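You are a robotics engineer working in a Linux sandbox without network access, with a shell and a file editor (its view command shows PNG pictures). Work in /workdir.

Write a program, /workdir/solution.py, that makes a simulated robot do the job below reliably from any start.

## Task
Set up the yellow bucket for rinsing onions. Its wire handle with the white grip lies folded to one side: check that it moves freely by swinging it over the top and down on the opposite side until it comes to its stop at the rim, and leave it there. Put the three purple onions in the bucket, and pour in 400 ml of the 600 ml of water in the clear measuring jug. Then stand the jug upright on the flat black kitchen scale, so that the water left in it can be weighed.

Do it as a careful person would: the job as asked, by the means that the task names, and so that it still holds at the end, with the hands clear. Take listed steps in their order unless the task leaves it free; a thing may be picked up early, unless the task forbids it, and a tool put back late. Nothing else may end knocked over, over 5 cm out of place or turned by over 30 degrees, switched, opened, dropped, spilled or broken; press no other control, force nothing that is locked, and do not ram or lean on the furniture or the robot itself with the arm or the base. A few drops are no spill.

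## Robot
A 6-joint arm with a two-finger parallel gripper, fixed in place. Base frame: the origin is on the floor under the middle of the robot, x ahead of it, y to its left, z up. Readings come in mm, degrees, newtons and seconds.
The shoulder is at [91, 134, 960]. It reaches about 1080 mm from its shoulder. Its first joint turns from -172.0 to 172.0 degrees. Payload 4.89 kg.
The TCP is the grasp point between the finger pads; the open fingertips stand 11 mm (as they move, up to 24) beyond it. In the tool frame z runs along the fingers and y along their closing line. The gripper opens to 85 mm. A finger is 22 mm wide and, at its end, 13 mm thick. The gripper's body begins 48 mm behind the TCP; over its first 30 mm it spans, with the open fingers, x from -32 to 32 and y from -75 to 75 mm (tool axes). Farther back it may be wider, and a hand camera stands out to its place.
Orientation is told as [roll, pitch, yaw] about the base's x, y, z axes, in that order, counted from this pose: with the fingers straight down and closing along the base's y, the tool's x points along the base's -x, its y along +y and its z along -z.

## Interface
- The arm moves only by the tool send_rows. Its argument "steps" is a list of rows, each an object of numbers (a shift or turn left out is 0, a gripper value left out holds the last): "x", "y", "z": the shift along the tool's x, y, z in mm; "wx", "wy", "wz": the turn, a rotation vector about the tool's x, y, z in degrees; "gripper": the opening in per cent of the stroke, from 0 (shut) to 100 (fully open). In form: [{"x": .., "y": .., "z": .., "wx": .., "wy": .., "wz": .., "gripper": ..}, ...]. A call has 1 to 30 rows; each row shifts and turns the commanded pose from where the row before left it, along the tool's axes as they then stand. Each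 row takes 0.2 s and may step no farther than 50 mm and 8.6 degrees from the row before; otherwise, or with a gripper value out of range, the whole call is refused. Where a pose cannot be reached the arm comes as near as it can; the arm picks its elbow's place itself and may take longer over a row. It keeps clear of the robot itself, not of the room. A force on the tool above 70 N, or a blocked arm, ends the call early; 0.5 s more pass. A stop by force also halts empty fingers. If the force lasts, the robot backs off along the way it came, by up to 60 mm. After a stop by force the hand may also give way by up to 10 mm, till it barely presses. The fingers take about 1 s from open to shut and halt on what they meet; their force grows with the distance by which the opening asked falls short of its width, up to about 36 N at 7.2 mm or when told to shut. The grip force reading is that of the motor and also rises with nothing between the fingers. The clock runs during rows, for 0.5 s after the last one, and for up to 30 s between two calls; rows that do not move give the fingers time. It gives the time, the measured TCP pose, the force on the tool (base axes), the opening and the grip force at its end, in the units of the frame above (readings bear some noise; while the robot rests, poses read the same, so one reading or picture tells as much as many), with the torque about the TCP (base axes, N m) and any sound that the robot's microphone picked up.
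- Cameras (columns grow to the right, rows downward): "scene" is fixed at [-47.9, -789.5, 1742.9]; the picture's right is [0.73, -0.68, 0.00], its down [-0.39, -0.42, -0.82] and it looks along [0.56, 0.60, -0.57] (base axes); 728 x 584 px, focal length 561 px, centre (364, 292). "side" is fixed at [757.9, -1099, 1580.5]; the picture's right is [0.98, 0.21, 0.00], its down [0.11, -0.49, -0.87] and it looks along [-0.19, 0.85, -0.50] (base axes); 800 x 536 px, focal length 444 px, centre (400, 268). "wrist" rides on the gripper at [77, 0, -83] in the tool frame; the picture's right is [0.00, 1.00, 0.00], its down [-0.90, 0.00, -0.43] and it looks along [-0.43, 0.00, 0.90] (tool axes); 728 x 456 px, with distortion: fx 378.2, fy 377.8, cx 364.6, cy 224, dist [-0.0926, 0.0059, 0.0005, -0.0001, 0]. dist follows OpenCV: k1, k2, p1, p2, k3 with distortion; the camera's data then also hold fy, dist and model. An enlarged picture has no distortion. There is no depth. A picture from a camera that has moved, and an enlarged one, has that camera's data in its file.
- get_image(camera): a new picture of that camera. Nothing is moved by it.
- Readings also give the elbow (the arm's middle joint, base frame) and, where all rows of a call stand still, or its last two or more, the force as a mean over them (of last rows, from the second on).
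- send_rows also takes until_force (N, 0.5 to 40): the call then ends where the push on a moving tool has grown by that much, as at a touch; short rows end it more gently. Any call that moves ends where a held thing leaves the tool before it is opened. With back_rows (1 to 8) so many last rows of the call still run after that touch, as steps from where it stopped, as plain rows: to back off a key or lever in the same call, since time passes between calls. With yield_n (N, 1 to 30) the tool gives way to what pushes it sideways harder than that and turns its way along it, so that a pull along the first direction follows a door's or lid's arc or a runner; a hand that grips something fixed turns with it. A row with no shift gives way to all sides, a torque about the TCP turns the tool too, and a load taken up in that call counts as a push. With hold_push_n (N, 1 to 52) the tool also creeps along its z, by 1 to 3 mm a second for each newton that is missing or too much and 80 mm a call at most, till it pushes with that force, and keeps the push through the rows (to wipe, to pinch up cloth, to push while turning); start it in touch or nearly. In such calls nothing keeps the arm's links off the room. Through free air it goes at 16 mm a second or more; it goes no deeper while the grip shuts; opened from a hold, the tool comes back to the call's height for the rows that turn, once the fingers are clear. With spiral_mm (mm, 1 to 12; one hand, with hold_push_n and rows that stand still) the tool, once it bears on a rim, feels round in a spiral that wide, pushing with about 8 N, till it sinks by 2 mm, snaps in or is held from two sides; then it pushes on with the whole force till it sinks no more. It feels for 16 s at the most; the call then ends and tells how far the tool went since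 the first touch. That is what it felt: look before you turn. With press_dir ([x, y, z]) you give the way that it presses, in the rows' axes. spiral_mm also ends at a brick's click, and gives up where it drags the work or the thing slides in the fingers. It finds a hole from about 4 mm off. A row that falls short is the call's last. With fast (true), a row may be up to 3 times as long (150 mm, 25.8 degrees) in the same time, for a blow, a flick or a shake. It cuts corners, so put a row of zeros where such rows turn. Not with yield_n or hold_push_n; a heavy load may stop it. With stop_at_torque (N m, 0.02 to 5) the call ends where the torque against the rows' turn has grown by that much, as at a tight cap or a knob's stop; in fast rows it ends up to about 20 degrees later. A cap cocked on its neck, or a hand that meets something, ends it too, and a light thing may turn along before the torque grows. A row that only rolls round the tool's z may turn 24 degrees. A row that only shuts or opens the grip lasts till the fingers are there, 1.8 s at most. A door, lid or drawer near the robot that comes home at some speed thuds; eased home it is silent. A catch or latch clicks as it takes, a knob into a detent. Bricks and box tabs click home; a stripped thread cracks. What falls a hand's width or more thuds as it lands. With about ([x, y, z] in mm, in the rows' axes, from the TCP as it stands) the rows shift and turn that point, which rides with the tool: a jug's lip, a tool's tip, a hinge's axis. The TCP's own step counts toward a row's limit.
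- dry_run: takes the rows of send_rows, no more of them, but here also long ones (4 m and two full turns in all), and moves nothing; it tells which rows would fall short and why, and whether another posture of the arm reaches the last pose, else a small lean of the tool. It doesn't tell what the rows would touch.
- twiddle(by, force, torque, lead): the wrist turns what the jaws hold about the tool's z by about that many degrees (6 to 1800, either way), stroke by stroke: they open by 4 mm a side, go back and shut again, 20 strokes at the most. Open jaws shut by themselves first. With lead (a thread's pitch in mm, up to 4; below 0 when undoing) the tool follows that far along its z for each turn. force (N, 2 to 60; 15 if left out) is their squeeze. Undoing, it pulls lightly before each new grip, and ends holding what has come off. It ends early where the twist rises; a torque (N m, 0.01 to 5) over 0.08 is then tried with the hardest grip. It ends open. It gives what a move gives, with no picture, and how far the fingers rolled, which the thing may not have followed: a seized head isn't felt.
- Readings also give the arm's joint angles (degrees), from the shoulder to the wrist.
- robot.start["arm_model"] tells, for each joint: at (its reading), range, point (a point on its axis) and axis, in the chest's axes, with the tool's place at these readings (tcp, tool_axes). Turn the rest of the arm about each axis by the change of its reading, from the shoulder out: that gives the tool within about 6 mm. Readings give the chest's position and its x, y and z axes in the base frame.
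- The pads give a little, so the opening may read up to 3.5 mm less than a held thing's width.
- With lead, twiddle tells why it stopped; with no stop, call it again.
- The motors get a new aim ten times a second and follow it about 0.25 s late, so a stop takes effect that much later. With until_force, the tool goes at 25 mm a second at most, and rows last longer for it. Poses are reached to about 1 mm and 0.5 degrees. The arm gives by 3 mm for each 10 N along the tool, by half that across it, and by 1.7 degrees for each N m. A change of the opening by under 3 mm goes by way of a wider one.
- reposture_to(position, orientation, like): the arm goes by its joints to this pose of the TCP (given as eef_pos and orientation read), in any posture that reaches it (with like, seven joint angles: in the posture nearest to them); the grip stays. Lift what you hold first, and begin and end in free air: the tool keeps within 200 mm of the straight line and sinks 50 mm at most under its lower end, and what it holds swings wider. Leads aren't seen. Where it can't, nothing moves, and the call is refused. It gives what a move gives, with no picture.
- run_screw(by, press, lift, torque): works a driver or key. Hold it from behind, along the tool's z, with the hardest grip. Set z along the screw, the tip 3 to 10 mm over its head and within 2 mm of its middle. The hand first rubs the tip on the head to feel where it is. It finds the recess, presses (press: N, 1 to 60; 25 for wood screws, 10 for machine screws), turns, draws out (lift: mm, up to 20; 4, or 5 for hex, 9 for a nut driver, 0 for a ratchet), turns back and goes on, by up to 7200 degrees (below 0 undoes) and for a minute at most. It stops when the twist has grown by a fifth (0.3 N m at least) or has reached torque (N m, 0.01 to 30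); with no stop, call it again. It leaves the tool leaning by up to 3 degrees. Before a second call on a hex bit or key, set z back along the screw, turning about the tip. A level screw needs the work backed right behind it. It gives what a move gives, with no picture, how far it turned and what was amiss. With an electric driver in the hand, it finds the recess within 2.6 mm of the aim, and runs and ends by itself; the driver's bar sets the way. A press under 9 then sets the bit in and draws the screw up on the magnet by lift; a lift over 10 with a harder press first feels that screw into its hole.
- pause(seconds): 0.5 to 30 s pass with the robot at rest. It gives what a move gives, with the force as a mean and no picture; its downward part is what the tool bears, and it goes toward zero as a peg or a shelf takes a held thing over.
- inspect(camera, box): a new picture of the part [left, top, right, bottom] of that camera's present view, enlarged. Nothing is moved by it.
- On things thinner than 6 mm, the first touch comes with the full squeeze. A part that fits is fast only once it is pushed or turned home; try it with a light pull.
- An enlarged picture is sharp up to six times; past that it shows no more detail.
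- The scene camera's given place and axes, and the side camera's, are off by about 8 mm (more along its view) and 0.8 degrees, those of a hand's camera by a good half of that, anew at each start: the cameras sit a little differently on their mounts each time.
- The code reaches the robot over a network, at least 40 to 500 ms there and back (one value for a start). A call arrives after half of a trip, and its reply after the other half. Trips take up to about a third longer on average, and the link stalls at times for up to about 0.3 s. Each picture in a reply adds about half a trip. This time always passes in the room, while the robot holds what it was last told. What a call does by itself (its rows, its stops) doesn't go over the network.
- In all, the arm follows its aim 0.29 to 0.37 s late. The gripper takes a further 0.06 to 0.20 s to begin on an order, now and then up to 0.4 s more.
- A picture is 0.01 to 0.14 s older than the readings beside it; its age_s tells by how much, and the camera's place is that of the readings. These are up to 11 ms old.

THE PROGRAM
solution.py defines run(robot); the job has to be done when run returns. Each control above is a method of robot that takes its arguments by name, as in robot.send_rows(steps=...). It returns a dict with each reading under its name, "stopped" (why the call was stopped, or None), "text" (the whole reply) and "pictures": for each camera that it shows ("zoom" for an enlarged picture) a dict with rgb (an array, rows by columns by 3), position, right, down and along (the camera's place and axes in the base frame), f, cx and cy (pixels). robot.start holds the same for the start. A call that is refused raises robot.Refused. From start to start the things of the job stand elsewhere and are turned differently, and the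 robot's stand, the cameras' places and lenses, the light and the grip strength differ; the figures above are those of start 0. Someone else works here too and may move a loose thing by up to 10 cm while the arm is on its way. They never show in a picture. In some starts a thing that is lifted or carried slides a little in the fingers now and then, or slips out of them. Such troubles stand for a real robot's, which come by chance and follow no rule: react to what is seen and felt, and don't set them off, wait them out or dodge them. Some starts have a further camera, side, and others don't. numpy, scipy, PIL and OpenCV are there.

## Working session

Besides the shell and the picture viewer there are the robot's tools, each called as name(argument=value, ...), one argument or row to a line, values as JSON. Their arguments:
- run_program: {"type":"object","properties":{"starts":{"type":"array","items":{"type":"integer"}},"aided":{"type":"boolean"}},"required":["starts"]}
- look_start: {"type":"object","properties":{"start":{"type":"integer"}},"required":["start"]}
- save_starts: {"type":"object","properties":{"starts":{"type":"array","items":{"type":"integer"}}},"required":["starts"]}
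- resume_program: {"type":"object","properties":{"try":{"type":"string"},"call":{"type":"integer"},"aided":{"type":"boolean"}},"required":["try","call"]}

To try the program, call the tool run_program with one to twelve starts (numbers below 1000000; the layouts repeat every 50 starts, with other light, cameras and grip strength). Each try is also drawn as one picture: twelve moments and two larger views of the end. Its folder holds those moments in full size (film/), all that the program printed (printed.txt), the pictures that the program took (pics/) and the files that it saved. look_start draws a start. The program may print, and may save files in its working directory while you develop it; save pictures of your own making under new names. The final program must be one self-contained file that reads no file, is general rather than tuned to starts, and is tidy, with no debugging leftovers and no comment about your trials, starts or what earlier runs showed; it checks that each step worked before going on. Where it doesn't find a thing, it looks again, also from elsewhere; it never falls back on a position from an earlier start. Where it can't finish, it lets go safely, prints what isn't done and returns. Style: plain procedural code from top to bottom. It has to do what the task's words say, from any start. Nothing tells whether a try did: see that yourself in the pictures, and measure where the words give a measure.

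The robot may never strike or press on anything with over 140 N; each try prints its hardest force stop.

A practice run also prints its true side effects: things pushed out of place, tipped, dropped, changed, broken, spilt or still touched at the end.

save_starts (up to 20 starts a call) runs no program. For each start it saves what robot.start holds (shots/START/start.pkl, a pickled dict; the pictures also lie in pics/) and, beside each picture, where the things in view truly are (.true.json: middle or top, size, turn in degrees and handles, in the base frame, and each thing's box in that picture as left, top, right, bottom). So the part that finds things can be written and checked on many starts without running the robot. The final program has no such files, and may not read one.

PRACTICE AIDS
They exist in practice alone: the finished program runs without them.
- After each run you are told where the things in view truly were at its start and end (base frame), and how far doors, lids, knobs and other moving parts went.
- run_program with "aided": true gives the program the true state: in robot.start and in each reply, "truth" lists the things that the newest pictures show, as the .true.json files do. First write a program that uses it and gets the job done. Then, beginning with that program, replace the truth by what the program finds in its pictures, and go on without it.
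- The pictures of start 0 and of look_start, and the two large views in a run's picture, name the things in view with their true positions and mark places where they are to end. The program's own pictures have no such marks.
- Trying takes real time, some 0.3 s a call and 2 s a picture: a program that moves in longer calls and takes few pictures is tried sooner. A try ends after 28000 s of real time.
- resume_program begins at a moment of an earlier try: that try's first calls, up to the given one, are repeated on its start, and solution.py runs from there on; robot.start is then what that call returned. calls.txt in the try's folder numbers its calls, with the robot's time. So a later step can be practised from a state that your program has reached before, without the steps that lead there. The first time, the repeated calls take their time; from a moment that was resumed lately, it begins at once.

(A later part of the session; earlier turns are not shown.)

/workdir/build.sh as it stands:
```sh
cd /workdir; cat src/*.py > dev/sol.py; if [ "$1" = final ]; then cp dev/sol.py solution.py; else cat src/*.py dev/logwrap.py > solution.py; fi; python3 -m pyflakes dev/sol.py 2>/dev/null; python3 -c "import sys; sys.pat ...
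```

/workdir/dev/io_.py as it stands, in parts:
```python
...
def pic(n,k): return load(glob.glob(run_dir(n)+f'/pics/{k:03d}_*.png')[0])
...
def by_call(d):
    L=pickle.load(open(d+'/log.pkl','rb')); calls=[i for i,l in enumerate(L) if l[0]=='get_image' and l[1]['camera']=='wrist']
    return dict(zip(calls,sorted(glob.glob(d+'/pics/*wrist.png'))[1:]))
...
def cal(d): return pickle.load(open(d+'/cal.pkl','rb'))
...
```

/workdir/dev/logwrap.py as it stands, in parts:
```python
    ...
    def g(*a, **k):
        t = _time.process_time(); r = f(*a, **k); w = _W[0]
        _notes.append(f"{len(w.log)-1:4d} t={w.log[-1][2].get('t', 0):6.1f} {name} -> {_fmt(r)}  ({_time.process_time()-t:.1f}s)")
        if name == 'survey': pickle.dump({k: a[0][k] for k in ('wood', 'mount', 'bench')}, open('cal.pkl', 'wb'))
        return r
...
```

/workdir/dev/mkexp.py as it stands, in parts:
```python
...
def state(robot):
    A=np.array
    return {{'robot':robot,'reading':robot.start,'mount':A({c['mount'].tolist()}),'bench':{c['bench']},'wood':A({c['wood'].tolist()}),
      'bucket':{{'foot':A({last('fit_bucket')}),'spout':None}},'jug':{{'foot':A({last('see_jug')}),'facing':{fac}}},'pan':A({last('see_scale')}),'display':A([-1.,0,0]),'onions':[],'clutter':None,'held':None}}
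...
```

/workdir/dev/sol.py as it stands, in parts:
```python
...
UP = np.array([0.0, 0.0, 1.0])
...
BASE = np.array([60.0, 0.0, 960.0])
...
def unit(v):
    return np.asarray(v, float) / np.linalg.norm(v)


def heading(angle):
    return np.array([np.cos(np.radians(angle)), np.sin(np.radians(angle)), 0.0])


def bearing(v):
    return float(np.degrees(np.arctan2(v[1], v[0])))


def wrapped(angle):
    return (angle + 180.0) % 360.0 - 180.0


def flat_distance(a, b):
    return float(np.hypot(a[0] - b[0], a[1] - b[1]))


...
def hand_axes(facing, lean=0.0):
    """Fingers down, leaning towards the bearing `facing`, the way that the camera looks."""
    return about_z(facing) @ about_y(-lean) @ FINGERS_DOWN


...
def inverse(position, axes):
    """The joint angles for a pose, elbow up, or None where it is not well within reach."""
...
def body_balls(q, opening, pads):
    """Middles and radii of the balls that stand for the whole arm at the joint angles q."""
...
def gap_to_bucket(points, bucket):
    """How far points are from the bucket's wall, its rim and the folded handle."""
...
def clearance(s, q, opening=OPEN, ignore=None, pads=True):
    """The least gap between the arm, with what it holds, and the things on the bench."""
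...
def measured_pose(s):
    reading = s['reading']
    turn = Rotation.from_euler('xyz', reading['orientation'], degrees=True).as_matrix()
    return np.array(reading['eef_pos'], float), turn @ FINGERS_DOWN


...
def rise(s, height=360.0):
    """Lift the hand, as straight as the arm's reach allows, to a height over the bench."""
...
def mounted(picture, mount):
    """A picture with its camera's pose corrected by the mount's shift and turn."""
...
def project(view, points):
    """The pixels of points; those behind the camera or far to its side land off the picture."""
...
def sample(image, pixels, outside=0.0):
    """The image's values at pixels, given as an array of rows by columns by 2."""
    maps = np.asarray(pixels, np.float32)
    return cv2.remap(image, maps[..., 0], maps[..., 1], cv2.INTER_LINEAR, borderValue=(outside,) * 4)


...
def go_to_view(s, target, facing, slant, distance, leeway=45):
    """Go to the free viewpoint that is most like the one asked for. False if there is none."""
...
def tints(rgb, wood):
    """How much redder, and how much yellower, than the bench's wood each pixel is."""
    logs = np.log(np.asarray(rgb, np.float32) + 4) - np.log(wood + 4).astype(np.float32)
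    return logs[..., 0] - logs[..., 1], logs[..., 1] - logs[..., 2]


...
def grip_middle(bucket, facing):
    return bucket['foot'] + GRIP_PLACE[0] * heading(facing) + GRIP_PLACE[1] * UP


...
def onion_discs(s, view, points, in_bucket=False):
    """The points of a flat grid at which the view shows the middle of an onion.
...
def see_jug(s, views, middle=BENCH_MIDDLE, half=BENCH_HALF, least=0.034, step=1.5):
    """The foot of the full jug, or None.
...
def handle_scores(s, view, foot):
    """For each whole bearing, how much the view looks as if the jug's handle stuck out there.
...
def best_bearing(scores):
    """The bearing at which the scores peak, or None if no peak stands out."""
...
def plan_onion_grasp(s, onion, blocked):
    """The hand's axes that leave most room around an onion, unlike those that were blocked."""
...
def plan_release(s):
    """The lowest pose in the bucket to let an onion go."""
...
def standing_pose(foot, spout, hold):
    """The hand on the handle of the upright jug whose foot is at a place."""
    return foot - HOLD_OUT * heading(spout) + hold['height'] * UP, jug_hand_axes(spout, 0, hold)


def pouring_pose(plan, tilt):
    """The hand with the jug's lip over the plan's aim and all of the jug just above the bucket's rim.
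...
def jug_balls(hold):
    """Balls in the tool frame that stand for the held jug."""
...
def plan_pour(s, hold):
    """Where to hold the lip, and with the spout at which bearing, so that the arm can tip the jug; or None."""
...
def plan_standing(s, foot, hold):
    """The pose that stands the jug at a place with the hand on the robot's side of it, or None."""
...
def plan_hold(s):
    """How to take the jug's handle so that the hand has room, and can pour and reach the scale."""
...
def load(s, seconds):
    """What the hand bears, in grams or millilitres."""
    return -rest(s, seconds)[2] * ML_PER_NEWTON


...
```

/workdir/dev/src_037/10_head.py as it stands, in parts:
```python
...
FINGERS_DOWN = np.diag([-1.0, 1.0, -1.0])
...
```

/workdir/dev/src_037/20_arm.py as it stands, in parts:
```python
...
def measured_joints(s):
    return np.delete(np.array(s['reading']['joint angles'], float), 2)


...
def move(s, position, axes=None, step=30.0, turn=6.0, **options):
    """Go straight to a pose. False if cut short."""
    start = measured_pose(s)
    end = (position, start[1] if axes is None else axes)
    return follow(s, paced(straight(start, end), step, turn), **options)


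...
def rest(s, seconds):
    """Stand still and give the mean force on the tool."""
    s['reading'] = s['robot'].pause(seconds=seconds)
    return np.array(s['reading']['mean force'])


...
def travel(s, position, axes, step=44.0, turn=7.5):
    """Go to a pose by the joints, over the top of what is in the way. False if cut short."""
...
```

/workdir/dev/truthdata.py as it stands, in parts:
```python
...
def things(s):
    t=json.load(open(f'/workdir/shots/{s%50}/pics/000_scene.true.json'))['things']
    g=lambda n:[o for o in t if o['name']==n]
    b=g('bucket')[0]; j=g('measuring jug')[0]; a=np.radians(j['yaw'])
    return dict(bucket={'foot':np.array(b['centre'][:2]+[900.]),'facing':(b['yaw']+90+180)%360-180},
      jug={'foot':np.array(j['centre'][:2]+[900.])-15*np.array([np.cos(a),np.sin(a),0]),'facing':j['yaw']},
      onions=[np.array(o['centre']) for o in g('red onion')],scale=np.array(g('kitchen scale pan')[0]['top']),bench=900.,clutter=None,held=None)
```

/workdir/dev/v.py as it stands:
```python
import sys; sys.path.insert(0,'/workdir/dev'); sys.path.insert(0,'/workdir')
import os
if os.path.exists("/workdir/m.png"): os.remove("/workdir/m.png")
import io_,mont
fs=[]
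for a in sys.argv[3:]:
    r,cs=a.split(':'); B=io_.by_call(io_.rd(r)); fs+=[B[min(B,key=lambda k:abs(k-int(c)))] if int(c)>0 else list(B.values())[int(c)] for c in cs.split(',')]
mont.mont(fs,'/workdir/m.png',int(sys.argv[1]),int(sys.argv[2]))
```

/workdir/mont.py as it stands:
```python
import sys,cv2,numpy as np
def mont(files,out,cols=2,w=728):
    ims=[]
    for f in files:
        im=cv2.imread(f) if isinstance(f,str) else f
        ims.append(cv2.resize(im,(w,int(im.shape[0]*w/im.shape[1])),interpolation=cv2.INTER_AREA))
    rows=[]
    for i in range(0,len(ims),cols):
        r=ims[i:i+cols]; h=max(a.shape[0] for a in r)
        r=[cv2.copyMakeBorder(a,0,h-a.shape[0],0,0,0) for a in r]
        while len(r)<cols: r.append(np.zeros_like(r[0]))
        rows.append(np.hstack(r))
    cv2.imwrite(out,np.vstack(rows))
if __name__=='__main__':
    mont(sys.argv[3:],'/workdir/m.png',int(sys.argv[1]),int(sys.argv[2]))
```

```bash
cd /workdir && cat dev/showlog.py; cat > dev/clr.py <<'EOF'
import sys,pickle; sys.path.insert(0,'/workdir/dev')
import numpy as np, sol
from sol import *
run,a,b=sys.argv[1],int(sys.argv[2]),int(sys.argv[3]); foot=np.array(eval(sys.argv[4]),float)
r,st=run.split('_')
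L=pickle.load(open('/workdir/runs/%03d_start%s/log.pkl'%(int(r),st),'rb'))
s={'held':None,'bucket':{'foot':foot},'jug':None,'onions':[],'clutter':None}
last=None
for i,(name,kw,rd) in enumerate(L):
    if a<=i<=b and name=='send_rows':
        s['reading']=last; p,ax=measured_pose(s); gs=[]
        for row in kw['steps']:
            p=p+ax@np.array([row[k] for k in 'xyz']); ax=ax@Rotation.from_rotvec(np.radians([row[k] for k in('wx','wy','wz')])).as_matrix()
            q=inverse(p,ax)
            if q is None: gs.append('X'); continue
            m,rad=body_balls(q,85,True); g=gap_to_bucket(m,s['bucket'])-rad
            gs.append('%d(%d)'%(g.min(),g.argmin()))
        print(i,np.round(rd['eef_pos']),np.round(rd['orientation']),rd['wrist_force'],rd['gripper_width'],rd['stopped'] and 'STOP','\n    ',' '.join(gs))
    if 'eef_pos' in rd: last=rd
EOF
python3 dev/clr.py 38_308 55 83 "(603-6,66+3,900)"; python3 dev/clr.py 38_321 72 89 "(583,172,900)"
```

```text
import sys,pickle,numpy as np
sys.path.insert(0,'/workdir/dev')
import sol
from sol import Rotation
np.set_printoptions(precision=0,suppress=True,linewidth=200)
def show(d,a,b,text=False):
    L=pickle.load(open(f'/workdir/runs/{d}/log.pkl','rb'))
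    pose=sol.measured_pose({'reading':L[0][2]})
    for k,(n,kw,r) in enumerate(L):
        if n=='send_rows':
            p,R=pose
            for st in kw['steps']:
                p=p+R@[st['x'],st['y'],st['z']]; R=R@Rotation.from_rotvec(np.radians([st['wx'],st['wy'],st['wz']])).as_matrix()
            m=sol.measured_pose({'reading':r}); q=sol.inverse(p,R)
            pose=m if r['stopped'] or np.linalg.norm(m[0]-p)>12 else (p,R)
            if a<=k<=b:
                print(k,len(kw['steps']),'t',r['t'],'cmd',p,'err',m[0]-p,'%.1f'%np.linalg.norm(sol.turn_between(R,m[1])),'q',sol.measured_joints({'reading':r}),'plan',q,'F',np.array(r['wrist_force']),'w',r['gripper_width'],r['stopped'])
                if text or r['stopped']: print('   ',r['text'][:400].replace('\n',' | '))
        elif a<=k<=b: print(k,n)
if __name__=='__main__': show(sys.argv[1],int(sys.argv[2]),int(sys.argv[3]),len(sys.argv)>4)
56 [611.  71. 972.] [-0. 10.  0.] [0.5, -0.4, -1.8] 61.5 None 
     75(43) 69(43) 62(43) 54(49) 45(49) 40(49) 38(32) 32(32) 29(33) 26(33) 27(33) 25(33) 22(33) 18(17) 11(17)
57 [611.  71. 972.] [ 0. 10.  0.] [0.4, -0.3, 0.0] 85.3 None 
     11(17)
58 [ 615.   68. 1218.] [ 0. 10.  0.] [-0.4, 0.1, 0.5] 85.3 None 
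     20(17) 25(33) 28(33) 28(33) 32(32) 39(49) 43(49) 54(49) 65(43) 73(43) 77(43)
59 [ 525. -128. 1033.] [ -0. -36. -30.] [0.0, -0.3, -0.3] 85.3 None 
     72(34) 65(34) 69(34) 87(34) 108(43) 118(43) 130(46) 136(46) 126(46) 105(46) 74(46) 44(46) 24(46) 2(49) -12(50) -14(51) 4(51) 6(51)
62 [ 562. -151.  971.] [ -0. -36. -30.] [0.4, 0.8, 0.1] 85.3 None 
     6(51) 7(51) 9(51) 13(51) 15(51) 17(51)
65 [ 585. -166.  931.] [ -0. -36. -30.] [0.2, -0.9, 0.1] 85.3 None 
     15(25) 13(25) 11(25) 12(25) 13(25)
68 [ 585. -166.  931.] [ -0. -36. -30.] [0.3, -0.3, -0.2] 85.3 None 
     13(25)
69 [ 586. -167. 1096.] [ -0. -36. -30.] [0.2, -0.3, -0.5] 85.3 None 
     12(25) 10(25) 11(25) 15(26) 17(26) 15(27) 10(51) -3(51) -10(51) -8(51) -6(51)
70 [ 525. -130. 1033.] [  0. -36. -30.] [-0.4, -0.6, -0.8] 85.3 None 
     -1(50) 4(50) 13(50) 17(49) 20(49) 23(49) 25(49) 20(49) 11(49) 2(50) -10(51) -5(51) 5(51) 6(51)
73 [ 561. -149.  972.] [  0. -36. -30.] [0.4, 0.4, -0.3] 85.3 None 
     7(51) 8(51) 10(51) 13(51) 15(51) 16(51)
76 [ 586. -166.  929.] [  0. -36. -30.] [0.1, 0.5, 0.0] 85.3 None 
     15(25) 12(25) 11(25) 12(25) 13(25)
79 [ 586. -166.  929.] [  0. -36. -30.] [0.7, -0.2, 0.1] 58.8 None 
     13(25)
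80 [ 521. -128. 1031.] [  0. -36. -30.] [-0.1, 0.0, -0.7] 58.8 None 
     13(25) 12(25) 14(25) 17(51) 14(51) 11(51) 10(51) 9(51) 9(51)
81 [ 617.   71. 1219.] [ 0. 10.  0.] [-0.2, 0.6, -0.4] 58.8 None 
     5(51) -13(51) -12(50) 2(49) 23(46) 44(46) 74(46) 105(46) 126(46) 137(46) 130(46) 118(43) 108(43) 87(34) 69(34) 65(34) 73(34) 77(43)
73 [598. 167. 993.] [  0.  10. -20.] [0.2, -0.6, -0.7] 58.2 STOP 
     75(34) 69(34) 62(34) 54(40) 46(40) 40(40) 39(40) 34(32) 31(33) 28(33) 28(33) 26(33) 24(33) 20(17) 14(17)
74 [598. 167. 993.] [  0.  10. -20.] [-0.9, -0.7, 0.3] 85.1 None 
     24(33)
75 [ 599.  164. 1219.] [  0.  10. -20.] [0.7, 0.0, 0.6] 85.1 None 
     25(33) 27(33) 28(33) 32(32) 39(40) 43(40) 54(40) 65(34) 73(34) 78(34)
76 [ 911. -106. 1057.] [   0.   12. -165.] [-0.4, -0.1, 0.5] 85.1 None 
     75(34) 72(34) 66(43) 57(43) 48(43) 44(43) 45(43) 48(46) 55(46) 57(34) 58(34) 59(37) 61(37) 65(37) 71(37) 78(37) 87(37) 98(34) 109(34) 110(5) 106(5) 104(5) 101(5) 96(5) 89(5) 81(5) 73(5) 65(5) 59(7) 56(7)
79 [ 930. -103.  984.] [   0.   12. -165.] [-0.7, -0.2, -0.3] 85.1 None 
     53(7) 50(7) 45(7) 39(7) 34(7) 32(7)
82 [ 941. -100.  933.] [   0.   12. -165.] [-0.1, 0.0, 0.3] 85.1 None 
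     29(7) 25(7) 19(7) 14(7) 12(7)
85 [ 941. -100.  933.] [   0.   12. -165.] [0.6, -0.6, 0.0] 57.5 None 
     12(7)
86 [ 915. -107. 1056.] [   0.   12. -165.] [0.0, -0.3, -0.9] 57.5 None 
     15(7) 19(7) 25(7) 31(7) 36(7) 41(7) 45(7) 47(7) 48(7)
87 [ 556.  149. 1216.] [  -0.  -10. -140.] [0.1, 0.0, -0.6] 57.5 None 
     53(7) 59(7) 67(5) 75(5) 82(5) 89(5) 94(5) 97(5) 103(5) 106(34) 80(34) 64(34) 62(37) 63(46) 52(46) 57(46) 65(43) 69(43)
```

```bash
cd /workdir && cat > dev/clr2.py <<'EOF'
import sys,pickle,glob,re; sys.path.insert(0,'/workdir/dev')
import numpy as np, sol
from sol import *
out=[]
for d in sorted(sum([glob.glob('/workdir/runs/%03d_*'%int(r)) for r in sys.argv[1:]],[])):
    try: L=pickle.load(open(d+'/log.pkl','rb'))
    except Exception: continue
    N=open(d+'/notes.txt').read().split('\n')
    fits=[(int(l.split()[0]),np.array(eval(l.split('-> ')[1].split('  (')[0]))) for l in N if 'fit_bucket -> [' in l]
    first=[int(l.split()[0]) for l in N if 'see_onion_at' in l]
    if not first: continue
    fits=[f for f in fits if f[0]<first[0]][-1:]+[f for f in fits if f[0]>=first[0]]
    for (a,fa),(b,fb) in zip(fits,fits[1:]):
        foot=np.array([fa[0],fa[1],900.]); last=None; best=(999,-1,-1); bl=(999,-1,-1)
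        for i,(name,kw,rd) in enumerate(L):
            if a<=i<=b and name=='send_rows':
                p,ax=measured_pose({'reading':last})
                for row in kw['steps']:
                    p=p+ax@np.array([row[k] for k in 'xyz']); ax=ax@Rotation.from_rotvec(np.radians([row[k] for k in('wx','wy','wz')])).as_matrix()
                    q=inverse(p,ax)
                    if q is None or flat_distance(p,foot)<100: continue
                    m,rad=body_balls(q,85,True); g=gap_to_bucket(m,{'foot':foot})-rad
                    if g[26:].min()<best[0]: best=(g[26:].min(),26+g[26:].argmin(),i)
                    if g[:26].min()<bl[0]: bl=(g[:26].min(),g[:26].argmin(),i)
            if 'eef_pos' in rd: last=rd
        mv=flat_distance(fa,fb)
        if mv>5 or min(best[0],bl[0])<20: print(d[-12:],a,b,'moved %.1f'%mv,np.round(fb-fa)[:2],'hand %d(%d)@%d'%best,'links %d(%d)@%d'%bl)
EOF
python3 dev/clr2.py 33 37 38; cat dev/plan_all.py
```

```text
/033_start66 72 89 moved 2.8 [-0. -3.] hand 17(30)@87 links 14(21)@86
037_start238 41 55 moved 2.0 [-2.  1.] hand 15(51)@53 links 43(25)@48
037_start238 55 73 moved 0.6 [ 0. -1.] hand 28(40)@60 links 18(21)@66
038_start308 41 55 moved 0.4 [0. 0.] hand 18(51)@53 links 45(24)@51
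038_start308 55 83 moved 19.7 [-3. 19.] hand -13(51)@59 links 12(25)@69
038_start321 72 89 moved 15.1 [14.  7.] hand 45(43)@76 links 11(7)@82
import sys,time; sys.path.insert(0,'/workdir/dev')
import numpy as np,sol,truthdata
rng=np.random.default_rng(int(sys.argv[2]) if len(sys.argv)>2 else 0); D=float(sys.argv[1])
def shift(): return D*sol.heading(rng.uniform(0,360))
for st in range(50):
    s=truthdata.things(st); s['pan']=s['scale']; s['reading']={'joint angles':[0,0,0,60,60,90,0]}
    s['bucket']['foot']+=shift(); s['jug']['foot']+=shift(); s['onions']=[o+shift() for o in s['onions']]
    out=[st]; t=time.time()
    sol.travel=lambda s,p,a,**k:(p,a)
    for side in (0,180):
        f=s['bucket']['facing']+side; g=sol.grip_middle(s['bucket'],f); r=sol.go_to_view(s,g,f+180,25,230,90)
        if r:
            c=r[0]+r[1]@sol.CAMERA_PLACE-g; out.append('g%.0f'%np.degrees(np.arctan2(c@sol.heading(f),c[2])))
        else: out.append('NOVIEW')
    if len(sys.argv)>3:
        try: out.append({k:v for k,v in sol.plan_swing(s,[]).items() if k!='leans'})
        except sol.Unfinished: out.append('NOSWING'+str(s['bucket']['foot'][:2].round())+str(round(s['bucket']['facing'])))
    for o in s['onions']:
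        try:
            a=sol.plan_onion_grasp(s,o,[]); out.append('o%.0f'%sol.clearance(s,sol.inverse(o,a),ignore=o))
        except sol.Unfinished: out.append('NOONION'+str(o[:2].round()))
    s['onions']=[]; s['held']=np.array([[0,0,3,33]])
    try: out.append('r%.0f'%(sol.plan_release(s)[0][2]-900))
    except sol.Unfinished: out.append('NOREL')
    s['held']=None
    try:
        h=sol.plan_hold(s); s['held']=sol.jug_balls(h); s['jug']=None; p=sol.plan_pour(s,h); out+=[(h['lean'],h['roll']),(p['spout'],round(sol.flat_distance(p['aim'],s['bucket']['foot']))) if p else 'NOPOUR']
    except sol.Unfinished: out.append('NOHOLD'+str(s['bucket']['foot'][:2].round())+str(s['jug']['foot'][:2].round()))
    print(*out,'%.1fs'%(time.time()-t),end='\n')
```

View /workdir/runs/038_start321/film.png

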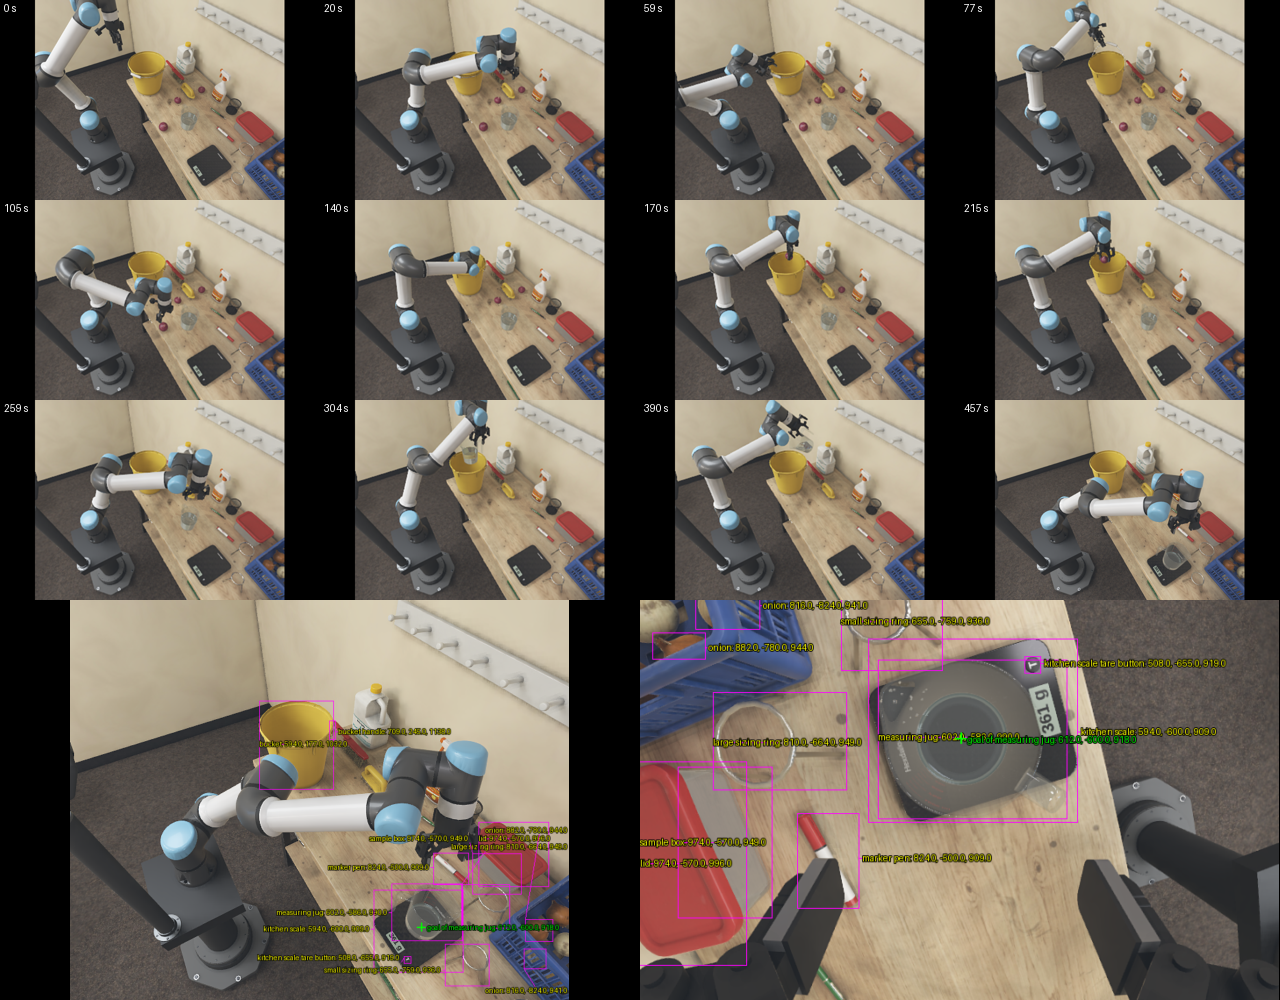

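```bash
cd /workdir && cat dev/mkexp.py; sed -n 70,92p runs/038_start321/calls.txt | cut -c1-150; cat dev/truthdata.py
```

```text
"""usage: mkexp.py RUN_START call body.py : builds solution.py for a resume with the state of that run"""
import sys,re,pickle,numpy as np
sys.path.insert(0,'/workdir/dev'); import io_,glob
d=io_.rd(sys.argv[1]); call=int(sys.argv[2]); c=io_.cal(d)
N=[l for l in open(d+'/notes.txt') if int(l.split()[0])<=call+1]
def last(name):
    for l in N[::-1]:
        m=re.search(name+r' -> \[*(\[[-0-9., ]+\])',l)
        if m: return m.group(1)
fac=[l for l in N if 'best_bearing' in l]; fac=fac[-1].split('->')[1].split()[0] if fac else 'None'
st=f'''
def state(robot):
    A=np.array
    return {{'robot':robot,'reading':robot.start,'mount':A({c['mount'].tolist()}),'bench':{c['bench']},'wood':A({c['wood'].tolist()}),
      'bucket':{{'foot':A({last('fit_bucket')}),'spout':None}},'jug':{{'foot':A({last('see_jug')}),'facing':{fac}}},'pan':A({last('see_scale')}),'display':A([-1.,0,0]),'onions':[],'clutter':None,'held':None}}
'''
src=''.join(open(f).read() for f in sorted(glob.glob('/workdir/src/*.py')))
open('/workdir/solution.py','w').write(src+st+open(sys.argv[3]).read()+open('/workdir/dev/logwrap.py').read())
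print(st)
70 170.0 s send_rows
71 171.2 s pause
72 171.3 s get_image
73 181.5 s send_rows
74 183.1 s send_rows
75 185.8 s send_rows
76 193.9 s send_rows
77 195.0 s pause
78 195.2 s get_image
79 199.0 s send_rows
80 200.2 s pause
81 200.3 s get_image
82 203.3 s send_rows
83 204.4 s pause
84 204.5 s get_image
85 206.7 s send_rows
86 209.2 s send_rows
87 215.3 s send_rows
88 216.5 s pause
89 216.6 s get_image
90 217.6 s send_rows
91 219.4 s send_rows
92 225.0 s send_rows
import json,numpy as np
def things(s):
    t=json.load(open(f'/workdir/shots/{s%50}/pics/000_scene.true.json'))['things']
    g=lambda n:[o for o in t if o['name']==n]
    b=g('bucket')[0]; j=g('measuring jug')[0]; a=np.radians(j['yaw'])
    return dict(bucket={'foot':np.array(b['centre'][:2]+[900.]),'facing':(b['yaw']+90+180)%360-180},
      jug={'foot':np.array(j['centre'][:2]+[900.])-15*np.array([np.cos(a),np.sin(a),0]),'facing':j['yaw']},
      onions=[np.array(o['centre']) for o in g('red onion')],scale=np.array(g('kitchen scale pan')[0]['top']),bench=900.,clutter=None,held=None)
```

```bash
cd /workdir && cat > dev/e7.py <<'EOF'

def run(robot):
    s=state(robot)
    def shot(): robot.inspect(camera='scene', box=[220,110,420,270])
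    shot()
    axes=Rotation.from_euler('xyz',[0,12,-165],degrees=True).as_matrix()@FINGERS_DOWN
    o=np.array([941.,-100,930])
    travel(s,o-130*axes[:,2],axes); shot()
    for back in (55,35,20,3):
        move(s,o-back*axes[:,2],step=20); rest(s,0.5); shot(); print(back,s['reading']['elbow'],measured_joints(s))
    move(s,o-130*axes[:,2],step=20); shot()
EOF
python3 dev/mkexp.py 38_321 75 dev/e7.py
```

```text
def state(robot):
    A=np.array
    return {'robot':robot,'reading':robot.start,'mount':A([-1.3003041160356354, -1.201274761407624, 2.1833592220572533, -0.3371726357168372, 0.2586921352200403, -0.31371129027557976]),'bench':898.8910205109511,'wood':A([162.0, 148.0, 120.0]),
      'bucket':{'foot':A([583.3, 171.0, 898.9]),'spout':None},'jug':{'foot':A([647.5, -309.5, 898.9]),'facing':None},'pan':A([615.0, -600.0, 917.9]),'display':A([-1.,0,0]),'onions':[],'clutter':None,'held':None}
```

resume_program(
  try="038_start321",
  call=75,
)

```text
start 321: the program ran to its end; ended at 207 s after 17 calls; force stops 0; side effects: none; picture: runs/039_start321/film.png
truly, at the start (base frame, mm): bucket handle middle [467.0, 105.0, 1138.0], turned to -93.0 degrees (shut 93.0, open -93.0); red onion middle [482.0, -250.0, 932.0], turned -86.0 degrees; bucket middle [581.0, 172.0, 1032.0], turned 121.0 degrees; red onion middle [703.0, -98.0, 931.0], turned 140.0 degrees; red onion middle [939.0, -100.0, 926.0], turned 117.0 degrees; measuring jug middle [651.0, -294.0, 972.0], turned 80.0 degrees; kitchen scale pan top [612.0, -600.0, 918.0], turned -90.0 degrees
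truly, at the end (base frame, mm): bucket handle middle [708.0, 245.0, 1138.0], turned to 93.0 degrees (shut 93.0, open -93.0); red onion middle [557.0, 195.0, 935.0], turned -25.0 degrees; bucket middle [594.0, 177.0, 1032.0], turned 121.0 degrees; red onion middle [616.0, 176.0, 935.0], turned 162.0 degrees; red onion middle [939.0, -100.0, 926.0], turned 117.0 degrees; measuring jug middle [651.0, -294.0, 972.0], turned 80.0 degrees; kitchen scale pan top [612.0, -600.0, 918.0], turned -90.0 degrees; spray bottle trigger middle [1004.0, -183.0, 1125.0], turned to -0.0 degrees (shut 0.0, open 20.0); scrubbing brush middle [824.0, -67.0, 942.0], turned -90.0 degrees; spray bottle middle [1004.0, -220.0, 1035.0], turned -90.0 degrees; pen middle [904.0, -340.0, 905.0], turned -78.0 degrees; hand brush middle [859.0, 200.0, 939.0], turned -90.0 degrees; pen pot middle [1014.0, -370.0, 949.0], turned -90.0 degrees; capped water jug middle [994.0, 220.0, 1034.0], turned -90.0 degrees; lid middle [994.0, 220.0, 1160.0], turned -90.0 degrees; left packing bench drawer middle [642.0, -71.0, 778.0], slid to 0.0 (shut 0.0, open 415.0)
truly, parts that move: bucket handle turns from 93 (shut) to -93 (open) degrees: -93 at the start, -93 to 93 on the way, 93 at the end; spray bottle trigger turns from 0 (shut) to 20 (open) degrees: -0 at the start, -0 to -0 on the way, -0 at the end; left packing bench drawer slides from 0 (shut) to 415 (open) mm: 0 at the start, 0 to 0 on the way, 0 at the end; kitchen scale tare button slides from 0 (shut) to 2 (open) mm: -0 at the start, -0 to -0 on the way, -0 at the end
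55 [376.5, -93.1, 1224.4] [-17.3  51.2  42.  103.   83.8 148.3]
35 [382.5, -90.4, 1220.1] [-17.2  52.   43.4 105.3  83.8 148.4]
20 [387.3, -93.5, 1215.4] [-17.   52.9  44.  106.8  83.8 148.6]
3 [392.3, -92.4, 1212.2] [-16.9  54.   44.4 108.3  83.9 148.6]
```

```bash
cd /workdir && ls runs/039_start321/pics | tail -20; python3 -c "
import mont,glob
fs=sorted(glob.glob('runs/039_start321/pics/*zoom*.png'))
print(fs); mont.mont(fs,'m.png',4,480)"
```

```text
098_zoom.json
098_zoom.png
101_zoom.json
101_zoom.png
104_zoom.json
104_zoom.png
107_zoom.json
107_zoom.png
110_zoom.json
110_zoom.png
114_zoom.json
114_zoom.png
116_zoom.json
116_zoom.png
['runs/039_start321/pics/098_zoom.png', 'runs/039_start321/pics/101_zoom.png', 'runs/039_start321/pics/104_zoom.png', 'runs/039_start321/pics/107_zoom.png', 'runs/039_start321/pics/110_zoom.png', 'runs/039_start321/pics/114_zoom.png', 'runs/039_start321/pics/116_zoom.png']
```

View /workdir/m.png

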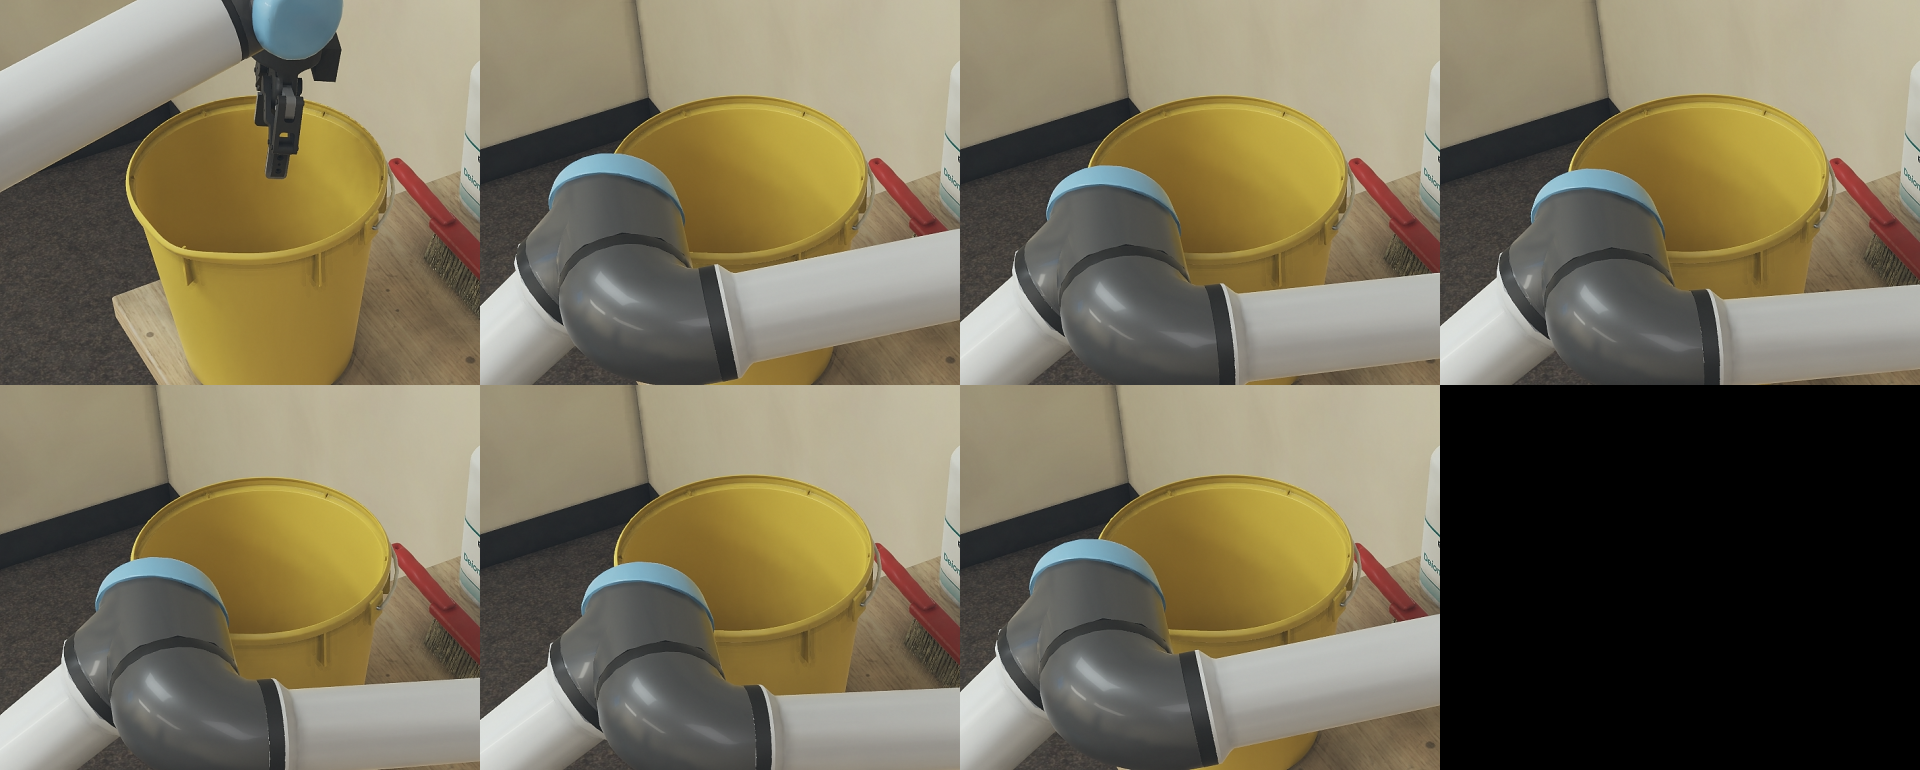

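```bash
cd /workdir && cat > dev/routes.py <<'EOF'
"""dry run of the onion and jug phases on true layouts; prints least clearance of the routes"""
import sys,time; sys.path.insert(0,'/workdir/dev')
import numpy as np,sol,truthdata
from sol import *
from multiprocessing import Pool
D=float(sys.argv[1]); seed=int(sys.argv[2])
def setpose(s,p,a):
    q=inverse(p,a)
    if q is None: q=s['q']
    s['q']=q
    s['reading']={'eef_pos':p,'orientation':Rotation.from_matrix(a@FINGERS_DOWN.T).as_euler('xyz',degrees=True),'joint angles':np.insert(q,2,0),'gripper_width':85}
def follow(s,poses,**k):
    for p in poses:
        q=inverse(p[0],p[1])
        if q is not None:
            g=clearance(s,q,ignore=s.get('ign'))
            if g<s['worst'][0]: s['worst']=(g,s['tag'])
            s['min'][s['tag']]=min(g,s['min'].get(s['tag'],999))
    setpose(s,*poses[-1][:2]); return True
sol.follow=follow
def one(st):
    rng=np.random.default_rng(seed*100+st)
    def shift(): return D*heading(rng.uniform(0,360))
    s=truthdata.things(st); s['pan']=s['scale']; s['worst']=(999,''); s['min']={}; t=time.time()
    s['bucket']['foot']+=shift(); facing=s['jug']['facing']; s['jug']['facing']=None
    if min(flat_distance(s['bucket']['foot'],o) for o in s['onions'])<150 or flat_distance(s['bucket']['foot'],s['jug']['foot'])<230: return f'{st} skip'
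    s['onions']=sorted(s['onions'],key=lambda o:flat_distance(o,BASE)); out=[]
    setpose(s,np.array([560.,-330,1250]),hand_axes(-20,5))
    try:
        for side in (0,180):
            s['tag']='view'; f=s['bucket']['facing']+side; go_to_view(s,grip_middle(s['bucket'],f),f+180,30,230,90)
        for k in range(3):
            o=s['onions'][0]; a=plan_onion_grasp(s,o,[]); s['tag']=f'to{k}'; travel(s,o-130*a[:,2],a)
            s['ign']=o; s['tag']=f'grasp{k}'; move(s,o-3*a[:,2]); keep=s['reading'],s['q']
            s['tag']=f'rise{k}'; rise(s,200); s['reading'],s['q']=keep
            s['held'],s['onions']=np.array([[0,0,3,33]]),s['onions'][1:]
            s['tag']=f'grasp{k}'; move(s,o-130*a[:,2]); place,axes=plan_release(s)
            s['tag']=f'from{k}'; travel(s,np.append(place[:2],1220),axes); s['held']=None
        s['tag']='jugview'; rise(s)
        for turn,slant in ((150,0),(90,15),(0,10)): go_to_view(s,s['jug']['foot']+79*UP,bearing(s['jug']['foot']-BASE)+turn,slant,320)
        s['jug']['facing']=facing; h=s['hold']=plan_hold(s); p,a=standing_pose(s['jug']['foot'],facing+180,h)
        s['tag']='tojug'; travel(s,p+h['hover']*UP,a); s['ign']=s['jug']; s['tag']='jug'; move(s,p)
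        s['held']=jug_balls(h); s['jug']=None; s['tag']='lift'; move(s,p+25*UP); rise(s,300)
        plan=plan_pour(s,h); s['tag']='carry'; travel(s,*pouring_pose(plan,0),step=25,turn=4)
        p,a=plan_standing(s,s['pan'],h); s['tag']='toscale'; travel(s,p+120*UP,a,step=25,turn=4)
    except Unfinished as e: out.append(str(e).upper())
    return ' '.join([str(st)]+[f'{k}:{v:.0f}' for k,v in s['min'].items() if v<12]+out+['%.0fs'%(time.time()-t)])
if __name__=='__main__':
    with Pool(4) as P:
        for r in P.imap(one,range(50)):
            if len(r.split())>2: print(r,flush=True)
EOF
nproc; sh build.sh; time python3 dev/routes.py 0 0
```

```text
2
4 grasp1:6 32s
6 rise1:2 33s
8 to1:-16 grasp1:-21 rise1:-21 from1:-16 23s
16 grasp2:10 35s
27 to1:7 grasp1:-20 rise1:-20 from1:9 41s
29 grasp2:10 rise2:10 37s
35 grasp1:-1 26s
36 grasp2:3 rise2:-11 24s
37 to2:12 grasp2:-22 rise2:-24 from2:6 22s
38 rise1:-9 28s
48 grasp2:11 29s
real	6m47.106s
user	12m49.226s
sys	0m0.456s
```

```bash
cd /workdir && cat dev/io_.py; cat > dev/t_h.py <<'EOF'
import sys,glob,pickle; sys.path.insert(0,'/workdir/dev')
import numpy as np,sol,io_,truthdata
from sol import *
for d in sorted(sum([glob.glob('/workdir/runs/%03d_*'%int(r)) for r in sys.argv[1:]],[])):
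    try: s=io_.cal(d)
    except Exception: continue
    B=io_.by_call(d); fs=[B[k] for k in sorted(B) if k>0][:5]
    views=[mounted(io_.pic(f),s['mount']) for f in fs]
    foot=see_jug(s,views); T=truthdata.things(int(d.split('start')[1]))['jug']
    sc=np.array([handle_scores(s,v,foot) for v in views]); m=sc.mean(0)
    b=best_bearing(m); aside=wrapped(np.arange(360)-m.argmax())
    print(d[-12:],'err',None if b is None else round(wrapped(b-T['facing'])),'argmax err',round(wrapped(m.argmax()-T['facing'])),'%.3f %.3f'%(m.max(),m[np.abs(aside)>20].max()))
EOF
python3 dev/t_h.py 33 37 38
```

```text
import json,cv2,numpy as np,glob,os
def load(f):
    f=f.replace('.png','').replace('.json','')
    c=json.load(open(f+'.json'))
    for k in ('position','right','down','along','dist'):
        if k in c: c[k]=np.array(c[k],float)
    c['rgb']=cv2.imread(f+'.png')[:,:,::-1].copy()
    return c
def run_dir(n): return glob.glob(f'/workdir/runs/{n:03d}_*')[0]
def pic(n,k): return load(glob.glob(run_dir(n)+f'/pics/{k:03d}_*.png')[0])
def save(f,rgb): cv2.imwrite(f,np.ascontiguousarray(rgb[:,:,::-1]) if rgb.ndim==3 else rgb)
import pickle
def by_call(d):
    L=pickle.load(open(d+'/log.pkl','rb')); calls=[i for i,l in enumerate(L) if l[0]=='get_image' and l[1]['camera']=='wrist']
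    return dict(zip(calls,sorted(glob.glob(d+'/pics/*wrist.png'))[1:]))
def rd(t):
    a,b=t.split('_'); return f'/workdir/runs/{int(a):03d}_start{b}'
def cal(d): return pickle.load(open(d+'/cal.pkl','rb'))
def V(r,c):
    import sol
    d=rd(r); s=cal(d); B=by_call(d); return s,sol.mounted(load(B[min(B,key=lambda k:abs(k-c))] if c>0 else list(B.values())[c]),s['mount'])Traceback (most recent call last):
  File "/workdir/dev/t_h.py", line 8, in <module>
    views=[mounted(io_.pic(f),s['mount']) for f in fs]
                   ~~~~~~~^^^
TypeError: pic() missing 1 required positional argument: 'k'
```

```bash
cd /workdir && sed -i 's/io_.pic(f)/io_.load(f)/' dev/t_h.py && python3 dev/t_h.py 33 37 38
```

```text
033_start105 err 0 argmax err 0 0.034 0.004
/033_start64 err 0 argmax err 0 0.031 0.008
/033_start65 err -1 argmax err -1 0.023 0.006
/033_start66 err 0 argmax err 0 0.028 0.002
/033_start67 err 1 argmax err 1 0.037 0.004
/033_start68 err 0 argmax err 1 0.032 0.005
/033_start69 err None argmax err 1 0.022 0.012
037_start112 err 0 argmax err -1 0.033 0.002
037_start202 err 1 argmax err 0 0.032 0.002
037_start213 err 0 argmax err 0 0.028 0.003
037_start222 err -1 argmax err -1 0.019 0.007
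037_start226 err -1 argmax err -1 0.020 0.005
037_start227 err 0 argmax err -1 0.035 0.004
037_start231 err -1 argmax err -1 0.043 0.005
037_start236 err 1 argmax err 2 0.035 0.005
037_start238 err 1 argmax err 0 0.037 0.004
037_start241 err 0 argmax err 1 0.029 0.001
037_start244 err 1 argmax err 1 0.035 0.002
037_start246 err None argmax err -1 0.014 0.007
038_start300 err 0 argmax err 1 0.035 -0.000
038_start301 err -1 argmax err 0 0.026 0.008
038_start303 err None argmax err 0 0.014 0.005
038_start304 err 0 argmax err -1 0.039 0.004
038_start306 err 0 argmax err 0 0.032 0.010
038_start307 err 1 argmax err 0 0.035 0.003
038_start308 err -1 argmax err 1 0.030 0.003
038_start309 err 0 argmax err -1 0.029 0.001
038_start310 err 1 argmax err 0 0.029 0.012
038_start311 err 0 argmax err 1 0.024 0.006
038_start320 err 1 argmax err 2 0.034 0.013
038_start321 err 0 argmax err 0 0.033 0.006
```

```bash
cd /workdir && grep -E "see_onions_in_bucket" runs/038_start310/notes.txt | cut -c1-200; python3 dev/v.py 2 728 38_308:67,78 38_310:95,98
```

```text
  95 t=   0.0 see_onions_in_bucket -> [[589.9, 211.2, 932.4],[587.5, 253.7, 932.4]]  (0.0s)
  98 t=   0.0 see_onions_in_bucket -> [[589.3, 211.3, 932.4],[587.5, 254.1, 932.4]]  (0.0s)
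```

View /workdir/m.png

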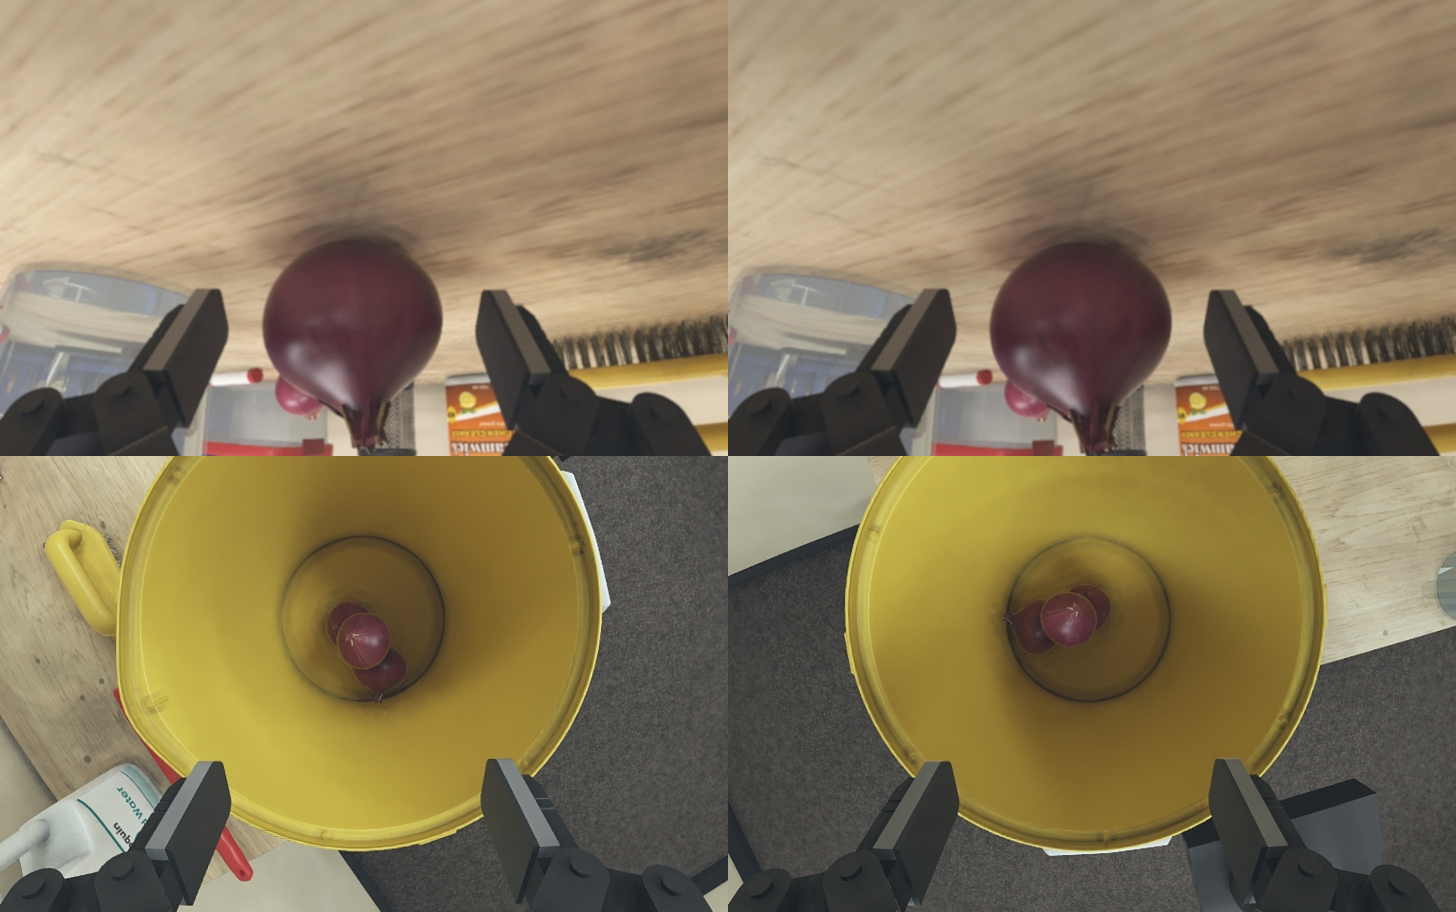

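```bash
cd /workdir && cat > dev/dbg_o3.py <<'EOF'
import sys; sys.path.insert(0,'/workdir/dev')
import numpy as np,sol,io_
from sol import *
for c,place in ((67,[587.5,-166.1,927.3]),(78,[587.1,-166.1,927.3])):
    s,view=io_.V('38_308',c); place=np.array(place)
    sight=unit(place-view['place']); right,offsets=unit(np.cross(view['axes'][:,1],sight)),np.arange(-70,70,1.)
    points=place+offsets[None,:,None]*right+offsets[:,None,None]*np.cross(sight,right)
    red,yellow=tints(cv2.GaussianBlur(view['rgb'],(0,0),1.0),s['wood'])
    reddish,purple=(red>0.17)&(yellow<-0.04),yellow<-0.17-0.12*red
    px=project(view,points); m,p=(sample(x.astype(np.uint8),px) for x in(reddish,purple))
    d=cv2.distanceTransform(m,cv2.DIST_L2,5); pk=points[np.unravel_index(d.argmax(),d.shape)]; aw=np.linalg.norm(points-pk,axis=2)
    print(d.max(),p[aw<d.max()].mean(),[np.round(o-place,1) for o in onion_discs(s,view,points)],np.percentile(sample(yellow,px)[aw<25],[10,50,90]),np.percentile(sample(red,px)[aw<25],[10,50,90]))
EOF
python3 dev/dbg_o3.py
```

```text
18.575197 0.9907834101382489 [] [-0.30807978 -0.26326531 -0.10478894] [0.07697599 0.30293244 0.37118942]
18.575197 0.9898617511520738 [array([-1.2, -0.6, -3.3])] [-0.3085018  -0.26194906 -0.10417679] [0.08030977 0.30355155 0.37197757]
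```

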